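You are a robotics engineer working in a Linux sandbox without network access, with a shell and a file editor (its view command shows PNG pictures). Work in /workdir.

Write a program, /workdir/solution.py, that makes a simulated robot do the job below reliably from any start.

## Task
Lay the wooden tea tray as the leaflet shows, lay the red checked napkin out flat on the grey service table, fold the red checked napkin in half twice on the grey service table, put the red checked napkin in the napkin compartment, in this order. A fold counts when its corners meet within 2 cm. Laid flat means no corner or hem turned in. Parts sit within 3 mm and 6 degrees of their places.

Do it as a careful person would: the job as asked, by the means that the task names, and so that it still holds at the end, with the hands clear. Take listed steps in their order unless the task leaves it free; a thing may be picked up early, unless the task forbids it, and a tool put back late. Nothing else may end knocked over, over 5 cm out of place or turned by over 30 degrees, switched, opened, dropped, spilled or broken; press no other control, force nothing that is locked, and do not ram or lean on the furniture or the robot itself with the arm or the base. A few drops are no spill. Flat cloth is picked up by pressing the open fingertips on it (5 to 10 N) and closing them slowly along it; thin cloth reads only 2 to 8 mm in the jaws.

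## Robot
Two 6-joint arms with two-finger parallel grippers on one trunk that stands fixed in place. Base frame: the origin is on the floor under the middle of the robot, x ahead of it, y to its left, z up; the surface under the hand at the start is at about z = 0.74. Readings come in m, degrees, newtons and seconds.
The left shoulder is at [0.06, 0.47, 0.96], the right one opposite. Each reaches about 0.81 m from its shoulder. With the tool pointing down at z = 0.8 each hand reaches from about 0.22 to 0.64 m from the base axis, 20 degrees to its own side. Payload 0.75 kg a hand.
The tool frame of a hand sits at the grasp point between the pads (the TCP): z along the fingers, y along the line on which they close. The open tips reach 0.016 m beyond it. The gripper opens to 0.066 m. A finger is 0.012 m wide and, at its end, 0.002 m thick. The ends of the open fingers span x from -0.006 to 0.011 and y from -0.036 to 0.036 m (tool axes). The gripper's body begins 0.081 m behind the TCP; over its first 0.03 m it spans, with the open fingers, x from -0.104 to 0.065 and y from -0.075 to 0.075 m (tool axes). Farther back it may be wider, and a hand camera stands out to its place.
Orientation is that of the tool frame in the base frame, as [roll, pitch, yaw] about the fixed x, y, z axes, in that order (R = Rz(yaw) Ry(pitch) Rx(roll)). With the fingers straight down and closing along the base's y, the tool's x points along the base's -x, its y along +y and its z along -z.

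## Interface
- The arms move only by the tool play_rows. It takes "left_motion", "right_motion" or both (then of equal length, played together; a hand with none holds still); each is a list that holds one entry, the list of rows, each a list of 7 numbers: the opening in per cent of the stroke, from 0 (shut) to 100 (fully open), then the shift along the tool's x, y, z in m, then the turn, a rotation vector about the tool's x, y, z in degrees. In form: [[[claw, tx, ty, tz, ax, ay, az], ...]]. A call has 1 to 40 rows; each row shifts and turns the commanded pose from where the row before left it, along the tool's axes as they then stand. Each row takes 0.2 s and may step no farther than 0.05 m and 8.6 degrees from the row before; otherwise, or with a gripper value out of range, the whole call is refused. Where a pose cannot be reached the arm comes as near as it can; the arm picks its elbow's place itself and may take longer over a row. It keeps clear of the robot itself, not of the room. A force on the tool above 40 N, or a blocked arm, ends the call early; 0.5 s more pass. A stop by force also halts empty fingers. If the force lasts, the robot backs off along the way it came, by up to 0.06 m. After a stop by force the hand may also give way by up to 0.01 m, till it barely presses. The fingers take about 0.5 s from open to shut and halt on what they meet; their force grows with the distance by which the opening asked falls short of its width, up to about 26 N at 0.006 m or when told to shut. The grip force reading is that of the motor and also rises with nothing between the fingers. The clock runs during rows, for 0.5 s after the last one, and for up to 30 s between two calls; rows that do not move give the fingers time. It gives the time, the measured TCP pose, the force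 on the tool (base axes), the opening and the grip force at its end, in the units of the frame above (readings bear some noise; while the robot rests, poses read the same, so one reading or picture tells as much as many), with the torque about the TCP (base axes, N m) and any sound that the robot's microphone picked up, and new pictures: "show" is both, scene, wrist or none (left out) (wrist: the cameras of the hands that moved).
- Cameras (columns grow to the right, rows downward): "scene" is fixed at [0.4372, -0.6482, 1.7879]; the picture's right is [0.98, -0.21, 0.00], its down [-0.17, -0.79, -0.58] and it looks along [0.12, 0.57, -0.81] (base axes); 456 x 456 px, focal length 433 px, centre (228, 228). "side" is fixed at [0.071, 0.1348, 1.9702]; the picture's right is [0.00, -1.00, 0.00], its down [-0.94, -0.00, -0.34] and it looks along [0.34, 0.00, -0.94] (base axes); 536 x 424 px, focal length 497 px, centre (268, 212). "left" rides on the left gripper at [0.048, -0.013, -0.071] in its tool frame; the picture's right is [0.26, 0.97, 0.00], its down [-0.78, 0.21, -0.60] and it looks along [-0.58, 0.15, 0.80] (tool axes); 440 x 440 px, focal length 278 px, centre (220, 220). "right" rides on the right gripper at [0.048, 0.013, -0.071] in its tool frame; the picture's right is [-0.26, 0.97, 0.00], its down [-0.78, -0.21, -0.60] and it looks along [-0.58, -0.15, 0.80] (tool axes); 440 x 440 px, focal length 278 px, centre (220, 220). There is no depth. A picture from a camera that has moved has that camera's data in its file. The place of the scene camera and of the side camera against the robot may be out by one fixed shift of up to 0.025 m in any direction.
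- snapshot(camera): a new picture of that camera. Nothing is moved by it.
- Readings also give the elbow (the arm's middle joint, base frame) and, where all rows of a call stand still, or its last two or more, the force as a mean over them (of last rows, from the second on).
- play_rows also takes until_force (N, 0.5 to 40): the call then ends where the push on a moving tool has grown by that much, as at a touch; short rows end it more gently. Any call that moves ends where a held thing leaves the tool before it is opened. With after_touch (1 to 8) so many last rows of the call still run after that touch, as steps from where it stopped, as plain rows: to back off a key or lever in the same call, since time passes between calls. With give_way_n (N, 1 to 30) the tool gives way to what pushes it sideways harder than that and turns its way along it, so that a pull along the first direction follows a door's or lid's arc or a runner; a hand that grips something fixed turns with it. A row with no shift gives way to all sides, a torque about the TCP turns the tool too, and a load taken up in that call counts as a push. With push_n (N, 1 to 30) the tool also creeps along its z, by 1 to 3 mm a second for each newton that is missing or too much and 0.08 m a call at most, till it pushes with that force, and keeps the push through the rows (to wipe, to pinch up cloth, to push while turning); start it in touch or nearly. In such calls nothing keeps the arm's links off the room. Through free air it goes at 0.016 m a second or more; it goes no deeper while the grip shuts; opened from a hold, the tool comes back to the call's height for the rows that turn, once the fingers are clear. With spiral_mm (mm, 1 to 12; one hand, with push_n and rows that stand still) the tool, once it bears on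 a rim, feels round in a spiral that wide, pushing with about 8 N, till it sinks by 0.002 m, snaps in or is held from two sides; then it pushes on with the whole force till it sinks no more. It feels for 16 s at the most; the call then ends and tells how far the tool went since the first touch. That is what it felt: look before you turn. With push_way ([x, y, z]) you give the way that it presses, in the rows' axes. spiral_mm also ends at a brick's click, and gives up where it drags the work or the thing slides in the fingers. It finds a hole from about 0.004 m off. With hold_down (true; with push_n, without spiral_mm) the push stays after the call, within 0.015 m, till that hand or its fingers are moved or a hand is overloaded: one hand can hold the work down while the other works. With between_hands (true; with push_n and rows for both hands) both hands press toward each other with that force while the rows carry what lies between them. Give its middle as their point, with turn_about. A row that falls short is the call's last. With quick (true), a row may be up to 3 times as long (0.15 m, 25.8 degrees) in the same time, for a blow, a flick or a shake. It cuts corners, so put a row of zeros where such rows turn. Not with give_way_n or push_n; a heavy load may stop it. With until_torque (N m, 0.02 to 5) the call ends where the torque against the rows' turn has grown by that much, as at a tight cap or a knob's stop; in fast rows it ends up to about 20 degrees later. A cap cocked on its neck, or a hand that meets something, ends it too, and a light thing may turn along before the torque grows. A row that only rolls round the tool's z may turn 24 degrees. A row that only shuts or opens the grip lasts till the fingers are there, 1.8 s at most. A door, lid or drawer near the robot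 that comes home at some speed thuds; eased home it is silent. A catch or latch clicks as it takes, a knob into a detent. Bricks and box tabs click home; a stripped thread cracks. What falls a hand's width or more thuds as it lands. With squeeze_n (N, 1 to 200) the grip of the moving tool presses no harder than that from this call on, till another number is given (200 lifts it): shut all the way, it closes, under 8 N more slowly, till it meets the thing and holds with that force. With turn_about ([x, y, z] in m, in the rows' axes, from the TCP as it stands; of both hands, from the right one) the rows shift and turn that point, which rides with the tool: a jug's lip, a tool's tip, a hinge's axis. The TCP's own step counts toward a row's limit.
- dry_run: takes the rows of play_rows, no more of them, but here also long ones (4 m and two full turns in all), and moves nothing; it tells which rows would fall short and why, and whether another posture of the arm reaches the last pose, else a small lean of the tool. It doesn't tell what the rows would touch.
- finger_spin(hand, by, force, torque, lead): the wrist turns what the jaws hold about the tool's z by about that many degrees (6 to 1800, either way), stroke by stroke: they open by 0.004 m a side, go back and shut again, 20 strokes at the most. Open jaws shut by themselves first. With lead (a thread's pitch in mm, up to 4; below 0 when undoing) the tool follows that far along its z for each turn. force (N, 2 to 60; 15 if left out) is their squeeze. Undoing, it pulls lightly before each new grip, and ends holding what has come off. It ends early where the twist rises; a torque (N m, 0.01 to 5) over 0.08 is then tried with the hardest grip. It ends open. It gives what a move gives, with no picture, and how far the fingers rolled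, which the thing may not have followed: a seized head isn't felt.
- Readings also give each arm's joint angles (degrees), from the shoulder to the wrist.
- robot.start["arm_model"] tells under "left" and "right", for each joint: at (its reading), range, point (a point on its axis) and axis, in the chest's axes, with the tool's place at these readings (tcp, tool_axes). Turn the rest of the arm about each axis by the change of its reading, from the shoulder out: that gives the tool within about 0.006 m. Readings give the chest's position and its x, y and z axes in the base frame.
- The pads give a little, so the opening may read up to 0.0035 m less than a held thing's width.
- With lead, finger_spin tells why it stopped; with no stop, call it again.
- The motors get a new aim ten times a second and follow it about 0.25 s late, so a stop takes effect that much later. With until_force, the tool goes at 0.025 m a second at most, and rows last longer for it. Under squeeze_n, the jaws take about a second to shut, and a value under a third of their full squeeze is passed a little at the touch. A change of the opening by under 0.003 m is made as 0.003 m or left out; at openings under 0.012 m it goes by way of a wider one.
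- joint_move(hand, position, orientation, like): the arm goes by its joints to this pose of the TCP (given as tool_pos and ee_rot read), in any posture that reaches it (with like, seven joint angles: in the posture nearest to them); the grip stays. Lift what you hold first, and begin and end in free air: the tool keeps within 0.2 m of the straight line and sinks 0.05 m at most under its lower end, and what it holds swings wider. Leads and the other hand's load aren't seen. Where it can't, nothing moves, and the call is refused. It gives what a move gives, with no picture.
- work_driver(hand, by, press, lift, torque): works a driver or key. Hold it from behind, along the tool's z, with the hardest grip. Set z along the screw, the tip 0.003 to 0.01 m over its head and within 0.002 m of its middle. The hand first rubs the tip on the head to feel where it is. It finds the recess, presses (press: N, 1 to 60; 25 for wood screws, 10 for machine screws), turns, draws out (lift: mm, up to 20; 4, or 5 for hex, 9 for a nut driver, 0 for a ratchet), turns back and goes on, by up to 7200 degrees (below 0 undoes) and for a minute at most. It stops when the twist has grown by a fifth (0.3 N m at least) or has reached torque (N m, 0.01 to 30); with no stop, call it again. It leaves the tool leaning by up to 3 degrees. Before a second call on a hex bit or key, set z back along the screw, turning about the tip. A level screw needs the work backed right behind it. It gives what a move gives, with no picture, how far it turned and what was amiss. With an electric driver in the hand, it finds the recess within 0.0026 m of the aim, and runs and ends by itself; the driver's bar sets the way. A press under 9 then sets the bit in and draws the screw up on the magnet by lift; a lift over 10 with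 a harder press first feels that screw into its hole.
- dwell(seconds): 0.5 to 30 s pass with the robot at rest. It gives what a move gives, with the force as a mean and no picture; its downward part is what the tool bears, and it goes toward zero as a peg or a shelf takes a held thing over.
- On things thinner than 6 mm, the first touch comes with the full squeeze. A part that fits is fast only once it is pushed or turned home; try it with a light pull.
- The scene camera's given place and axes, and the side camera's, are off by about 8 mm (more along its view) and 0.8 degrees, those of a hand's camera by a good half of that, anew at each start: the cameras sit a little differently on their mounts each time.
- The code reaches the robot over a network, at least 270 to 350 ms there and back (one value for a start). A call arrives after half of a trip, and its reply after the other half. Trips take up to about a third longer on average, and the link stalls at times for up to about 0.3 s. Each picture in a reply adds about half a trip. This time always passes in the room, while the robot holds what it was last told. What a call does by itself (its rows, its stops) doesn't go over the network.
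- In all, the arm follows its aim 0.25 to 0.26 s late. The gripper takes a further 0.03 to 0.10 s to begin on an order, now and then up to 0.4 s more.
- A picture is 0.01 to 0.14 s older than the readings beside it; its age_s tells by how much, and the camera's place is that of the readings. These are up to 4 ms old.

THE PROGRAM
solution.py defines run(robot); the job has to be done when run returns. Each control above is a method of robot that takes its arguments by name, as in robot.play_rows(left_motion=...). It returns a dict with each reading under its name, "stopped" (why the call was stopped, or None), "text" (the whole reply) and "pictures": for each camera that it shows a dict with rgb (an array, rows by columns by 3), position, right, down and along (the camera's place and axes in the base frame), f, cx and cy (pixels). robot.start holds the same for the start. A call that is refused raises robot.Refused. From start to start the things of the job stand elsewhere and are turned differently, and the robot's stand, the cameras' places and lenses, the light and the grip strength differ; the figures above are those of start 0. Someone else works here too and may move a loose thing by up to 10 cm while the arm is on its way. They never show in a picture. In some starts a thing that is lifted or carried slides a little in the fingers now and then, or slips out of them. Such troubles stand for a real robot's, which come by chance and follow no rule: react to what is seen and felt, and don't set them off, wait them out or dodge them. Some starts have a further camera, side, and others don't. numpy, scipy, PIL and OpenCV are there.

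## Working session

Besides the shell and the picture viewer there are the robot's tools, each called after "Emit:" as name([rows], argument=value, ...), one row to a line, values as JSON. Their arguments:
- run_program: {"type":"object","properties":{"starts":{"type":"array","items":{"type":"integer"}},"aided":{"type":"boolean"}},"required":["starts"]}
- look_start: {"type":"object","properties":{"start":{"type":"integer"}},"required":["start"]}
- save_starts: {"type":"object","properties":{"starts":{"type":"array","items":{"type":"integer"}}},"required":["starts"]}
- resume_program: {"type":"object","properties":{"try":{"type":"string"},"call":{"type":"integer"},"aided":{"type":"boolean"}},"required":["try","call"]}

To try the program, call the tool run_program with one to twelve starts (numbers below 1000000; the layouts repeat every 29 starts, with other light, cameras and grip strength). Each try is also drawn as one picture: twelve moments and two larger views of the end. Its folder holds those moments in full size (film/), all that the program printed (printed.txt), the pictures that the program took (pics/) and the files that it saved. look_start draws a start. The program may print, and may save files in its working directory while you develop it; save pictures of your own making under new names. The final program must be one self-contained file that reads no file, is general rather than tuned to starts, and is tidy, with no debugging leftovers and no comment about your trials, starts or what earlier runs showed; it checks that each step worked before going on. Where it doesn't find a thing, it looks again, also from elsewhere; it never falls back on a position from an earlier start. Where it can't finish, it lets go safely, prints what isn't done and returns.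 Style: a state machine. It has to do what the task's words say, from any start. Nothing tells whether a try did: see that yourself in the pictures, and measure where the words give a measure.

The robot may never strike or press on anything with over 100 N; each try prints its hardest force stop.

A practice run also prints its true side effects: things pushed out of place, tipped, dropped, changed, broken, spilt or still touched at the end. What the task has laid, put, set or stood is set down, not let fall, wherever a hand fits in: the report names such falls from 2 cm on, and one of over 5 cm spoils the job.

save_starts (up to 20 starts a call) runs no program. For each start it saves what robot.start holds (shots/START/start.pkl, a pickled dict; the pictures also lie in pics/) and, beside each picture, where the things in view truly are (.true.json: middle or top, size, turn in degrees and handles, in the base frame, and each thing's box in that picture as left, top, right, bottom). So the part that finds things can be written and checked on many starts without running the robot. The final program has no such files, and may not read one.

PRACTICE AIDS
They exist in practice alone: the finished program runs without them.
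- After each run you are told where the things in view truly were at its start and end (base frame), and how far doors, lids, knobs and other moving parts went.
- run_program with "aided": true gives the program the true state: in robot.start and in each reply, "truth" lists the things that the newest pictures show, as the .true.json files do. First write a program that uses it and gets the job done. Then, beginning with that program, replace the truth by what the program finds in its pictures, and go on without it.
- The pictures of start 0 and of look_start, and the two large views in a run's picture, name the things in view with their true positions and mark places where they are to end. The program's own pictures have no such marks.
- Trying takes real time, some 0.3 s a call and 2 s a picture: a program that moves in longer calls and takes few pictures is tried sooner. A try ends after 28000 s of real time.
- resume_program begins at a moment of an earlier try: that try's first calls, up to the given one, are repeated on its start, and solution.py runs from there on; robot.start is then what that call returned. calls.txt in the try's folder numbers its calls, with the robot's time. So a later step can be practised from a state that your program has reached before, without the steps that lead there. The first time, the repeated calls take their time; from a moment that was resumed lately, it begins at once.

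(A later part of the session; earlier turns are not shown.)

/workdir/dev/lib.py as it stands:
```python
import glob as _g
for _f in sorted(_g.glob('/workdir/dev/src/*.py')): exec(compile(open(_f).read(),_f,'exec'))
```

```bash
cd /workdir/dev; cat xn.py xo.py xr.py e3.py
```

```text
"""napkin experiments: lift and lay twice, then hang from the middle"""
from lib import *
import os,sys,glob,pickle,re
np.set_printoptions(precision=3,suppress=True,linewidth=200)
MOCK=os.getcwd()=='/tmp/mock'
def start_no():
    m=re.search(r'start(\d+)',os.getcwd()); return int(m.group(1)) if m else int(sys.argv[1])
SPH=np.array([[0,y,-.095,.024] for y in(-.052,-.026,0,.026,.052)]+[[-.045,0,-.105,.025],[-.078,0,-.1,.03],[.048,0,-.078,.022],[0,0,-.135,.035],[0,0,-.17,.03],[0,0,-.2,.035],[0,.025,-.055,.022],[0,-.025,-.055,.022],[0,0,-.02,.02]])
def balls(h,P):
    j=joints_of(h,P); el=SHOULDERS[h]+UPPER_ARM*(spin(j[0])@turn([0,-j[1],0]))[:,0]; w=P([0,0,-.2])
    return np.r_[P(SPH[:,:3]),w+np.linspace(.15,1,7)[:,None]*(el-w)],np.r_[SPH[:,3],[.035]*7]
def clearance(K):
    (a,ra),(b,rb)=balls('left',K['left']),balls('right',K['right']); return (np.linalg.norm(a[:,None]-b,axis=2)-ra[:,None]-rb).min()
def plat(P):
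    c,r=hand_balls(P,0.0); d=np.hypot(np.maximum(c[:,0]-PLATFORM_FRONT,0),np.maximum(c[:,2]-PLATFORM_TOP,0)); return (d-r).min()
def fine(h,P): return within_reach(h,P) and joints_of(h,P)[2]>33 and joints_of(h,P)[4]>22 and plat(P)>.010
def tilted(h,point,R):
    ax=np.cross(unit(level(point-SHOULDERS[h])),UP)
    for t in sorted(range(-60,61),key=abs):
        Q=turn(ax*t)@R; P=Pose(point-Q@TIP,Q)
        if within_reach(h,P): return P
    print('  NO TILT',h,point); return Pose(point-R@TIP,R)
def mm(v): return ','.join(str(int(round(x*1000))) for x in v)
class X:
    def __init__(s,robot): s.r=robot; s.rig=Rig(robot)
    def calib(s):
        for f in sorted(glob.glob(f'/workdir/runs/*_start{start_no()}/log.pkl'))[::-1]:
            try: n=[e['notes'] for e in pickle.load(open(f,'rb')) if isinstance(e,dict) and 'cal' in e.get('notes',{})][-1]
            except Exception: continue
            for h in HANDS: a=s.rig[h]; a.offsets,a.shift,p,R=n['cal'][h]; a.mount=Pose(p,R)
            s.tray=Pose(*n['tray']); s.r.note(cal=n['cal'],tray=n['tray']); break
        else: raise Trouble('no calibration')
        s.edge=s.tray.p[0]-.208
    def N(s): return s.r.truth['red checked napkin']
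    def C(s): return np.array(s.N()['own_corners'])
    def say(s,tag,u=None,cam='scene'):
        s.r.tag=tag
        if cam: s.r.snapshot(camera=cam)
        C=s.C(); d=np.linalg.norm(C[:,None]-C,axis=2); R=spin(90-u if u is not None else 0); P=C@R.T
        print('%-9s 0-3 %-7s 1-2 %-7s'%(tag,mm((P[0]-P[3])[:2]),mm((P[1]-P[2])[:2])),*(['2-3 %-7s max %d'%(mm((P[2]-P[3])[:2]),round(d.max()*1000))] if d[0,1]<.2 else []),'z',mm(C[:,2]-.74),'top',round(s.N()['top_z']*1000-740),'open',s.N()['lies_open'],'w',*[round(s.rig[h].opening*1e4) for h in HANDS],'t%.0f'%s.r.last['time'])
    def run(s,K,tag,**kw):
        s.r.tag=tag; st=s.rig.follow({h:[k[h] for k in K] for h in K[0]},**kw); c=min(map(clearance,K)) if len(K[0])>1 else 1
        t=[l for l in s.r.log[-1]['text'].split('\n') if 'short by' in l]
        if st or c<.011 or t: print('  !',tag,round(c*1000),(st or '')[:80],[x[:10]+x[55:120] for x in t])
    def see(s,tag,c,sep=.36,z=.25):
        s.run([Span(np.array([*c,0]),90,sep,(0,0)).poses(z)],tag,opening=FULL_OPENING,rest=1,show=True,step=.04); V=list(s.rig.views.values())
        return None if MOCK else Cloth(V,np.array([*c,0]))
    def edges(s,span,w):
        if MOCK: return {h:(span.end(h)+.01*span.outward(h),.016) for h in HANDS}
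        return look_at_edges(s.rig,span,w)
    def grab(s,span,w,push=6):
        rig=s.rig; G={h:span.upright(h) for h in HANDS}
        pressed=press_down(rig,G,w,push); land={h:rig[h].pose(toe(G[h].R))-span.end(h) for h in HANDS}; gather(rig,HANDS,pressed); R=spin(90-span.bearing)
        new=span.through(*[rig[h].pose(toe(G[h].R)) for h in HANDS])
        s.run([new.poses(.03)],s.r.tag,opening=0,step=.008,rest=1)
        print('  grab land',*[mm(R@land[h]) for h in HANDS],'shut',*[mm((R@(new.end(h)-span.end(h)))[:2]) for h in HANDS],'w',*[round(rig[h].opening*1e4) for h in HANDS],'len',round(new.length*1000))
        if min(rig[h].opening for h in HANDS)<.0007: raise Trouble('no pinch')
        return new
    def rolled(s,span,h,z,want):
        P=span.upright(h,z); ax=heading(span.bearing)
        for r in sorted(range(-60,61),key=lambda r:abs(r-want)):
            Q=P.turned(turn(r*ax),span.end(h,z))
            if within_reach(h,Q): return Q
        print('  NOREACH',h,span.centre,z); return P
    def lay(s,end,way,prof,roll=0,tag='lay'):
        sg=np.sign(np.cross(heading(end.bearing),-UP)@-way)
        K=[{h:s.rolled(replace(end,centre=end.centre-d*way),h,z,sg*roll*min(1,i)) for h in HANDS} for i,(d,z) in enumerate(prof)]
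        s.run([{h:K[0][h].raised(.012) for h in HANDS},K[0]],tag,step=.025,rest=1)
        if tag.endswith('!'): s.say('hang',end.bearing)
        s.run(K[1:],tag,step=.02,rest=1); return K[-1]
    def relift(s,end,way,back=.10):
        s.run([replace(end,centre=end.centre-f*back*way).poses(z) for f,z in((.3,.08),(1,.175))],'relift',step=.03)
    def release(s,P,way):
        s.rig.grip(P,.022,1); s.run([{h:P[h].shifted(a*way+u*UP) for h in P} for a,u in((.012,.006),(.03,.025),(.02,.13))],s.r.tag,step=.015)
    def fold1(s,shift,prof,x=.455,y=.06):
        s.see('start',(.42,.05)); C=s.C()[[1,2,0,3]]
        span=Span(None,0,0,(8,8)).through(C[2:].mean(0),C[:2].mean(0)); span.length-=.03; span.centre=span.centre-shift*heading(span.bearing-90)
        s.r.tag='pinch'; E=s.edges(span,.045); span=s.grab(span.through(*[E[h][0]-.012*span.outward(h) for h in HANDS]),.045)
        end=replace(span,centre=np.array([x,y,0]),bearing=90,leans=(10,20)); way=heading(0)
        s.run([replace(span,leans=(12,18)).poses(.17)],'F1 up',step=.025)
        s.release(s.lay(end,way,prof,tag='F1'),way); cl=s.see('F1 done',(x-.06,y)); s.say('F1 done'); return cl
    def leaning(s,span):
        for a,b in sorted(product(range(-20,21,2),range(8,45,2)),key=lambda l:(l[0]-4)**2+l[1]**2):
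            t=replace(span,leans=(a,b)); K=[{h:t.upright(h,z) for h in HANDS} for z in(0,.055)]
            if all(fine(h,k[h]) for k in K for h in HANDS) and clearance(K[0])>.014: return t
        print('  NOLEANS'); return replace(span,leans=(-9,32))
    def fold2(s,w,far,lays,push=6,heel=.5):
        C=s.C() if not MOCK else np.array([[.295,.22,.74],[.295,-.10,.74],[.295,-.10,.74],[.295,.22,.74]])
        A,B=C[[0,3]].mean(0) if norm(C[0]-C[3])<.014 else C[0]-[0,.002,0],C[[1,2]].mean(0); e=unit(np.cross(level(A-B),UP)); mid=(A+B)/2
        span=s.leaning(Span(None,0,0,(0,20),(True,False)).through(mid+.15*e,mid+.0*e))
        s.run([{'left':span.pose('left',.16).shifted(np.array([.02,.08,0])),'right':span.pose('right',.16).shifted(np.array([0,-.06,0]))}],'pinch2',opening=w,step=.04)
        E=s.edges(span,w); strip=E['right'][1]
        span=s.leaning(span.through(E['left'][0]-far*e,E['right'][0]+np.clip(heel*strip,.005,.009)*e))
        print('  F2 near',mm([(E['right'][0]-mid)@e]),'strip',mm([strip]),'far',mm([(E['left'][0]-mid)@e]),'leans',span.leans,'b %.1f'%span.bearing)
        span=s.grab(span,w,push); way=heading(180); end=replace(span,centre=np.array([max(.28,s.edge+.025),-.012,0]),bearing=90)
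        top=end.centre-.24*way
        s.run([span.poses(.18)]+[replace(span,centre=span.centre+f*(level(top-span.centre)),bearing=span.bearing+f*(90-span.bearing)).poses(.18) for f in(.25,.5,.75)],'F2 up',step=.025)
        for k,(prof,roll,tension) in enumerate(lays):
            if k: s.relift(end,way)
            P=s.lay(replace(end,length=end.length+tension),way,prof,roll,'F2'+'!'*(k==0)); s.say('F2 lay%d'%k)
        s.release(P,way); s.run([{'left':P['left'].shifted(np.array([0,.12,.2])),'right':P['right'].shifted(np.array([0,-.05,.2]))}],'F2 off',step=.04)
        cl=s.see('F2 done',(end.centre[0]+.1,0),.32,.2); s.say('F2 done'); return cl
    def middle(s,cl):
        if MOCK: return np.array([.28,.065,.74]),heading(-45)
        c=cl.corners[np.argmax((cl.corners-s.C().mean(0))@unit(level(cl.centre-s.C().mean(0))))]; return c,unit(level(s.C().mean(0)-c))
    def take(s,cl,mode):
        rig=s.rig; h='right'; tip,n=s.middle(cl); s.r.tag='take'
        if mode=='scoop':
            pin,w,drop=.035,.049,.003; inner=at_height(tip+pin*n,TABLE_Z+.002); f=min((bearing(n)+90,bearing(n)-90),key=lambda a:abs(wrap(a-60)))
            make=lambda l:standing_on(inner-w/2*n,facing(f,l)).turned(turn(-np.degrees(drop/w)*np.cross(UP,n)),inner)
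        else:
            pin,w=.022,.044; f=min((bearing(n),bearing(n)+180),key=lambda a:abs(wrap(a-70))); make=lambda l:standing_on(at_height(tip+pin*n,TABLE_Z+.002),facing(f,l))
        l=next((l for l in range(6,45) if all(fine(h,P) for P in(make(l),make(l).raised(.04),make(l).shifted(.03*n)))),30); G=make(l)
        rig.travel(h,G.raised(.04),opening=w,rest=1,show=True); pressed=press_down(rig,{h:G},w,7); gather(rig,[h],pressed,n if mode=='scoop' else None); w0=rig[h].opening
        p=at_height(rig[h].pose(TIP),TABLE_Z); R=facing(f,l); reach=norm(level(s.C().mean(0)-p)) if not MOCK else .2
        s.run([{h:tilted(h,p+.03*UP,R)}],'take',opening=0,step=.01,rest=1,show=True); print('  take',mode,'lean',l,'w',round(w0*1e4),round(rig[h].opening*1e4),'reach',round(reach*1000))
        if rig[h].opening<.0007: raise Trouble('no hold')
        s.run([{h:tilted(h,p+d*n+z*UP,R)} for d,z in((.03,.11),(.09,.18),(.15,.225))],'hoist',step=.03,rest=1); return n,R,pin
    def hang_lay(s,held,middle,b,travel,tag):
        n,R,pin=held; h='right'; way=heading(b); R=spin(wrap(b-bearing(n),180))@R; E=at_height(middle-pin*way,TABLE_Z); L=.228-pin; up=middle[2]-TABLE_Z
        K=[{h:tilted(h,E-d*way+(z+up)*UP,R)} for d,z in((travel,L+.035),(travel,L+.008),(travel-.04,L-.008),(.65*L,.75*L),(.38*L,.51*L),(.15*L,.24*L),(0,.016))]
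        s.run(K[:1],tag,step=.03,rest=2); s.say('hang',b+90); s.run(K[1:],tag,step=.02,rest=1); s.say(tag+' low',b+90)
        s.rig.grip([h],.022,2); s.run([{h:K[-1][h].shifted(pin*a*way+z*UP)} for a,z in((.7,.022),(.7,.12))],tag,step=.012)
"""napkin experiments: second fold laid toward the tray, carried by the spine"""
from xn import *
Y=np.array([0,1.,0]); EX=np.array([1.,0,0])
class X2(X):
    def close(s,G,pressed,to,shift={}):
        rig=s.rig; rows={}
        for h in G:
            widths=np.r_[np.linspace(rig[h].claw,max(to[h],.0125),8 if rig[h].claw>.03 else 3),2*[max(to[h],.004)]]; d=rig[h].pose.R.T@shift.get(h,0*UP)
            rows[h]=[[100*b/FULL_OPENING*(b>.01),*d*(a-b)/2,0,0,0] for a,b in zip(widths,widths[1:])]; rig[h].direction[1]=-1
        return rig.play(rows,**pressed)
    def land(s,G,w,push,across,tol=.0025):
        rig=s.rig; A=dict(G); log=[]
        for k in range(2):
            pressed=press_down(rig,A,w,push); err={h:(rig[h].pose(toe(G[h].R))-G[h](toe(G[h].R)))@across for h in G}; log.append(mm(err.values()))
            if max(map(abs,err.values()))<tol or k: break
            A={h:A[h].shifted(-.7*err[h]*across) for h in G}; rig.follow({h:[rig[h].pose.raised(.014)] for h in G},step=.01)
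        return pressed,log
    def fold1(s,left,comb,x,y):
        rig=s.rig; s.see('start',(.42,.05)); C=s.C()[[1,2,0,3]]; w=.045
        span=Span(None,0,0,(left[1],8)).through(C[2:].mean(0),C[:2].mean(0)); span.length-=.03
        s.r.tag='pinch'; E=s.edges(span,w); span=span.through(E['left'][0]-left[0]*span.outward('left'),E['right'][0]-.012*span.outward('right'))
        G={h:span.upright(h) for h in HANDS}; pressed,log=s.land(G,w,6,heading(span.bearing-90)); s.close(G,pressed,dict(left=0,right=0))
        span=span.through(*[rig[h].pose(toe(G[h].R)) for h in HANDS]); s.run([span.poses(.03)],'pinch',opening=0,step=.008,rest=1)
        print('  F1 land',*log,'w',*[round(rig[h].opening*1e4) for h in HANDS])
        if min(rig[h].opening for h in HANDS)<.0007: raise Trouble('no pinch')
        end=replace(span,centre=np.array([x,y,0]),bearing=90,leans=(left[1]+2,20)); way=EX
        s.run([replace(span,leans=(left[1]+4,18)).poses(.17)],'F1 up',step=.025)
        P=s.lay(end,way,((.26,.165),(.21,.145),(.16,.128),(.10,.09),(.04,.037),(0,.012)),tag='F1'); s.say('F1 low')
        if comb: rig.grip(P,.022,1); s.run([{h:P[h].shifted(a*way+u*UP) for h in P} for a,u in((.004,-.004),(comb,-.004),(comb+.006,.02),(.02,.13))],'F1',step=.008)
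        else: s.release(P,way)
        cl=s.see('F1 done',(x-.06,y)); s.say('F1 done'); return cl
    def fold2(s,w,far,deeper,lays,aim=-.001,push=6):
        rig=s.rig; C=s.C() if not MOCK else np.array([[.295,.22,.74],[.295,-.10,.74],[.295,-.10,.74],[.295,.22,.74]])
        A,B=C[[0,3]].mean(0) if norm(C[0]-C[3])<.014 else C[0]-[0,.002,0],C[[1,2]].mean(0); n=unit(level(A-B)); e=np.cross(n,UP); mid=(A+B)/2+aim*n
        span=s.leaning(Span(None,0,0,(0,20),(True,False)).through(mid+.15*e-.001*n,mid+.0*e))
        s.run([{'left':span.pose('left',.16).shifted(np.array([.02,.08,0])),'right':span.pose('right',.16).shifted(np.array([0,-.06,0]))}],'pinch2',opening=w,step=.04)
        E=s.edges(span,w); strip=E['right'][1]; heel=E['right'][0]+np.clip(.45*strip,.005,.009)*e; deeper=deeper and deeper+strip-(heel-E['right'][0])@e
        span=s.leaning(span.through(E['left'][0]-far*e,heel+deeper*e)); first=span.through(span.end('left'),heel)
        G={h:first.upright(h) for h in HANDS}; pressed,log=s.land(G,w,push,n); s.r.snapshot(camera='right'); s.r.snapshot(camera='left')
        s.close(G,pressed,dict(left=0,right=.014 if deeper else 0))
        if deeper:
            h='right'; s.r.snapshot(camera=h); P=rig[h].pose; T=Pose(at_height(P.p+deeper*e,G[h].p[2]),G[h].R)
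            rig.go(h,Pose(at_height(P.p,G[h].p[2]+.006),G[h].R),T.raised(.006),T.raised(-.003),opening=.019,step=.006,rest=1); rig.grip([h],.019,2,**pressed); s.r.snapshot(camera=h); s.close([h],pressed,{h:0})
        new=span.through(*[rig[h].pose(toe(G[h].R)) for h in HANDS]); off=[mm([(new.end(h)-span.end(h))@n,(new.end(h)-span.end(h))@e]) for h in HANDS]; span=new
        s.run([span.poses(.03)],'pinch2',opening=0,step=.008,rest=1)
        print('  F2 strip',mm([strip]),'leans',span.leans,'land',*log,'shut',*off,'w',*[round(rig[h].opening*1e4) for h in HANDS],'len',mm([span.length]))
        if min(rig[h].opening for h in HANDS)<.0007: raise Trouble('no pinch')
        way=-Y; end=replace(span,centre=np.array([span.centre[0],-.015,0]),bearing=0)
        s.run([span.poses(.18)],'F2 up',step=.025); prof=((.215,.158),(.17,.138),(.13,.118),(.085,.08),(.035,.035),(0,.012))
        for k,(roll,drift) in enumerate(lays):
            if k: s.relift(end,way)
            K=[{h:s.rolled(replace(end,centre=end.centre-d*(way+drift*EX)),h,z,roll*(h=='right')) for h in HANDS} for d,z in prof]
            s.run([{h:K[0][h].raised(.012) for h in HANDS},K[0]],'F2',step=.025,rest=1)
            if k==0: s.say('hang',180)
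            s.run(K[1:],'F2',step=.02,rest=1); s.say('F2 lay%d'%k,180)
        P=K[-1]; s.release(P,way); s.run([{'left':P['left'].shifted(np.array([0,.2,.2])),'right':P['right'].shifted(np.array([0,-.1,.2]))}],'F2 off',step=.04)
        cl=s.see('F2 done',(end.centre[0],.06),.32,.2); s.say('F2 done',180); return cl
    def carry(s,cl,pin,drop=.002,push=7,z=.045,out=.009):
        rig=s.rig; h='right'; s.r.tag='take'; box=s.tray(COMPARTMENT)
        n=heading(cl.yaw+90) if not MOCK else Y; c=cl.centre if not MOCK else np.array([.37,.06,.74]); edge=c-n*(cl.edge(c,-n,.015)[0] if not MOCK else .08); f=bearing(n)-90
        w=pin+out; inner=at_height(edge+pin*n,TABLE_Z+.003); make=lambda l:standing_on(inner-w/2*n,facing(f,l)).turned(turn(-np.degrees(drop/w)*np.cross(UP,n)),inner)
        l=next((l for l in range(0,45,2) if all(fine(h,P) for P in(make(l),make(l).raised(.04),make(l).shifted(.02*n)))),30); G=make(l)
        rig.travel(h,G.raised(.05),opening=w,rest=1,show=True); pressed,log=s.land({h:G},w,push,n,1); s.r.snapshot(camera=h); s.close([h],pressed,{h:0},{h:n}); w0=rig[h].opening; s.say('C shut',180)
        p=at_height(rig[h].pose(TIP),TABLE_Z); R=facing(f,l); R0=facing(0,l); one=lambda q,z,R=R0:{h:tilted(h,at_height(q,TABLE_Z+z),R)}
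        s.run([one(p-.008*n,.03,R)],'take',opening=0,step=.008,rest=1,show=True); print('  take lean',l,log,'w',round(w0*1e4),round(rig[h].opening*1e4)); s.say('C lift',180)
        if rig[h].opening<.0007: raise Trouble('no hold')
        E=box-(.088-pin)*Y; s.run([one(box+.17*Y,z),one(box+.07*Y,z),one(box-.02*Y,z-.005),one(E,.018)],'carry',step=.02,rest=1); s.say('C low',180)
        P=one(E,.018)[h]; rig.grip([h],.022,2); s.run([{h:P.shifted(-pin*.7*Y).raised(u)} for u in(.022,.12)],'carry',step=.012)
        s.r.tag='C done'; rig.travel(h,viewpoint(rig[h],box,.28,0,0),opening=FULL_OPENING,rest=1,show=True); rig.park(h); s.say('C done',180); print('  in box',mm((s.N()['centre']-box)[:2]))
"""napkin experiments: pinches aimed by the middle stripe"""
from xo import *
def stripe_at(view,point,inward,band,z=TABLE_Z+.002):
    """offset of the nearest pale stripe's middle, to the left of `inward`"""
    left=np.cross(UP,inward); a=np.arange(-.024,.0241,.00025); b=np.linspace(*band,9)[:,None,None]
    px=view.project(at_height(point,z)+a[:,None]*left+b*inward); rgb=np.log(view.rgb.astype(np.float32)+4)
    pale=sample(rgb[...,1]-rgb[...,0],px); ok=sample(view.clear,px)>.99
    prof=np.where(ok.any(0),(pale*ok).sum(0)/np.maximum(ok.sum(0),1),np.median(pale))
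    k=np.r_[-np.ones(16),np.ones(32),-np.ones(16)]/32; sc=np.convolve(np.pad(prof,32,'edge'),k,'same')[32:-32]; i=20+np.argmax(sc[20:-20])
    return a[i],sc[i]
class X3(X2):
    def aim(s,span,w,bands,sides):
        """per hand: outer edge point on the material midline, strip"""
        E=s.edges(span,w); out={}
        for h in HANDS:
            p,strip=E[h]; inw=-span.outward(h); lo,hi=bands[h]; extra=strip if sides[h][1] else 0
            d,q=(0,1) if MOCK else stripe_at(s.rig.views[h] if h in s.rig.views else s.rig.look(h),p,inw,(lo+extra,hi+extra))
            out[h]=p+d*np.cross(UP,inw)+.004*sides[h][0],strip,q
        return out
    def seen(s,h,G,inw,band,side):
        if MOCK: return 0
        p=s.rig[h].pose(toe(G.R)); d,q=stripe_at(s.rig.look(h),p,inw,band); return -(d*np.cross(UP,inw)+.004*side)@side
    def fold1(s,x,y,w=.045,shift=0):
        rig=s.rig; C=s.C()[[1,2,0,3]]
        span=Span(None,0,0,(0,8)).through(C[2:].mean(0),C[:2].mean(0)); span.length-=.03; near=heading(span.bearing+90)
        s.run([span.poses(.2)],'pinch',opening=w,step=.045)
        E=s.aim(span,w,dict(left=(.01,.018),right=(.004,.016)),{h:(near,0) for h in HANDS})
        geo=[mm([(E[h][0]-span.end(h))@near]) for h in HANDS]
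        span=span.through(E['left'][0]-.006*span.outward('left')+shift*near,E['right'][0]-.012*span.outward('right')+shift*near)
        G={h:span.upright(h) for h in HANDS}; pressed,log=s.land(G,w,6,near); off=[s.seen(h,G[h],-span.outward(h),b,near) for h,b in zip(HANDS,((.004,.012),(-.008,.004)))]
        s.close(G,pressed,dict(left=0,right=0))
        span=span.through(*[rig[h].pose(toe(G[h].R)) for h in HANDS]); s.run([span.poses(.03)],'pinch',opening=0,step=.01)
        print('  F1 geo',*geo,'land',*log,'seen',mm(off),'w',*[round(rig[h].opening*1e4) for h in HANDS])
        if min(rig[h].opening for h in HANDS)<.0007: raise Trouble('no pinch')
        end=replace(span,centre=np.array([x,y,0]),bearing=90,leans=(2,20)); way=EX
        s.run([replace(span,leans=(4,18)).poses(.17)],'F1 up',step=.025)
        P=s.lay(end,way,((.26,.165),(.21,.145),(.16,.128),(.10,.09),(.04,.037),(0,.012)),tag='F1')
        s.release(P,way); s.say('F1 done')
    def fold2(s,w,far,heel,head,end_at,rolls,push=6,bias=(0,0)):
        rig=s.rig; C=s.C() if not MOCK else np.array([[.295,.22,.74],[.295,-.10,.74],[.295,-.10,.74],[.295,.22,.74]])
        A,B=C[[0,3]].mean(0),C[[1,2]].mean(0); n=unit(level(A-B)); e=np.cross(n,UP); mid=(A+B)/2
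        span=s.leaning(Span(None,0,0,(0,20),(True,False)).through(mid+.15*e,mid+.0*e))
        s.run([{'left':span.pose('left',.16).shifted(np.array([.02,.08,0])),'right':span.pose('right',.16).shifted(np.array([0,-.06,0]))}],'pinch2',opening=w[0],step=.04)
        E=s.aim(span,w[0],dict(left=(.012,.026),right=(.011,.02)),dict(left=(n,0),right=(n,1))); strip=E['right'][1]
        geo=[mm([(E[h][0]-mid)@n]) for h in HANDS]
        span=s.leaning(span.through(E['left'][0]-far*e+bias[0]*n,E['right'][0]+(strip+heel)*e+bias[1]*n))
        G={h:span.upright(h) for h in HANDS}; pressed,log=s.land(G,w[0],push,n,.002)
        off=[s.seen('left',G['left'],-e,(.006,.02),n),s.seen('right',G['right'],e,(.011-heel,.02-heel),n)]; along=[(rig[h].pose(toe(G[h].R))-span.end(h))@e for h in HANDS]
        s.close(G,pressed,dict(left=0,right=0)); s.r.snapshot(camera='right')
        new=span.through(*[rig[h].pose(toe(G[h].R)) for h in HANDS]); sh=[(new.end(h)-span.end(h))@n for h in HANDS]; span=new
        s.run([span.poses(.03)],'pinch2',opening=0,step=.01,show=True)
        print('  F2 strip',mm([strip]),'leans',span.leans,'geo',*geo,'land',*log,'seen',mm(off),'along',mm(along),'shut',mm(sh),'w',*[round(rig[h].opening*1e4) for h in HANDS])
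        if min(rig[h].opening for h in HANDS)<.0007: raise Trouble('no pinch')
        way=heading(head); end=replace(span,centre=np.array([*end_at,0]),bearing=head-90); prof=((.215,.158),(.17,.138),(.13,.118),(.085,.08),(.035,.035),(0,.012))
        top=end.centre-.215*way
        s.run([span.poses(.18)]+[replace(span,centre=span.centre+f*(level(top-span.centre)),bearing=span.bearing+f*(end.bearing-span.bearing)).poses(.18) for f in(.25,.5,.75)],'F2 up',step=.025)
        for k,roll in enumerate(rolls):
            if k: s.relift(end,way)
            P=s.lay(end,way,prof,roll,'F2'+'!'*(k==0)); s.say('F2 lay%d'%k,end.bearing)
        s.release(P,way); s.run([{'left':PARKED['left'],'right':viewpoint(rig['right'],at_height(end.centre-.07*way,TABLE_Z),.22,0,0)}],'F2 off',step=.045,opening=FULL_OPENING,rest=1,show=True)
        s.say('F2 done',end.bearing); return end,head
    def carry(s,cl,head,pin,drop=.002,push=7,z=.045,out=.009,trail=.11):
        rig=s.rig; h='right'; s.r.tag='take'; box=s.tray(COMPARTMENT)
        n=-heading(head); c=at_height(cl.centre+.07*n,TABLE_Z); f=wrap(head+90)
        try: reach=Cloth([rig.views[h]],c,.16,TABLE_Z+.006).edge(c,-n,.015)[0]
        except Trouble: reach=.075; print('  spine hidden')
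        edge=c-n*reach; print('  spine',mm([reach]))
        w=pin+out; inner=at_height(edge+pin*n,TABLE_Z+.003); make=lambda l:standing_on(inner-w/2*n,facing(f,l)).turned(turn(-np.degrees(drop/w)*np.cross(UP,n)),inner)
        l=next((l for l in sorted(range(-44,45,2),key=abs) if all(fine(h,P) for P in(make(l),make(l).raised(.04),make(l).shifted(.02*n)))),None)
        if l is None: raise Trouble('no reach for take')
        G=make(l); rig.travel(h,G.raised(.05),opening=w,rest=1,show=True); pressed,log=s.land({h:G},w,push,n,1); s.close([h],pressed,{h:0},{h:n}); w0=rig[h].opening; s.say('C shut',head-90)
        p=at_height(rig[h].pose(TIP),TABLE_Z); one=lambda q,z,t,l=0:{h:tilted(h,at_height(q,TABLE_Z+z),facing(t+90,l))}
        s.run([one(p-.008*n,.03,head,l)],'take',opening=0,step=.008,rest=1); print('  take lean',l,log,'w',round(w0*1e4),round(rig[h].opening*1e4)); s.say('C lift',head-90)
        if rig[h].opening<.0007: raise Trouble('no hold')
        E=box-(.088-pin)*Y; p=p-.008*n; K=[]; t=head; l0=l
        for q,zz in((box+.19*Y,z),(box+.07*Y,z),(box-.02*Y,z-.005),(E,.018)):
            m=int(norm(level(q-p))/.02)+1; d=level(q-p)/m; z0=K and zl or .03
            for i in range(m):
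                t+=np.degrees(np.sin(np.radians(bearing(d)-t))*norm(d)/trail); p=p+d; l*=.8; zl=z0+(zz-z0)*(i+1)/m; K.append(one(p,zl,t,l))
            if len(K)==m: first=m
        s.run(K[:first],'carry',step=.025); s.say('C turn',t-90); s.run(K[first:],'carry',step=.025,rest=1); s.say('C low',180)
        P=K[-1][h]; rig.grip([h],.022,2); s.run([{h:P.shifted(-pin*.7*Y).raised(u)} for u in(.022,.12)],'carry',step=.012)
        s.r.tag='C done'; rig.travel(h,viewpoint(rig[h],box,.28,0,0),opening=FULL_OPENING,rest=1,show=True); s.say('C done',180); print('  in box',mm((s.N()['centre']-box)[:2]),'t %.0f'%t)
from xr import X3,start_no,MOCK
STARTS=[8,9,15,17,21,25,37,38,44,46,50,54]
def run(robot):
    s=X3(robot); s.calib(); k=STARTS.index(start_no())
    bias=((0,0),(0,-.003),(-.002,-.003))[k%3]; roll=(5,30)[k//3%2]; pin=(.034,.042)[k//6]
    print('bias',bias,'roll',roll,'pin',pin,'tray',s.tray.p)
    s.fold1(max(.44,s.edge+.18),.06,shift=-.0005)
    cl,head=s.fold2((.05,.05),.01,-.0025,180,(min(.33,s.tray.p[0]-.1),.10),[roll],bias=bias)
    s.carry(cl,head,pin)
```

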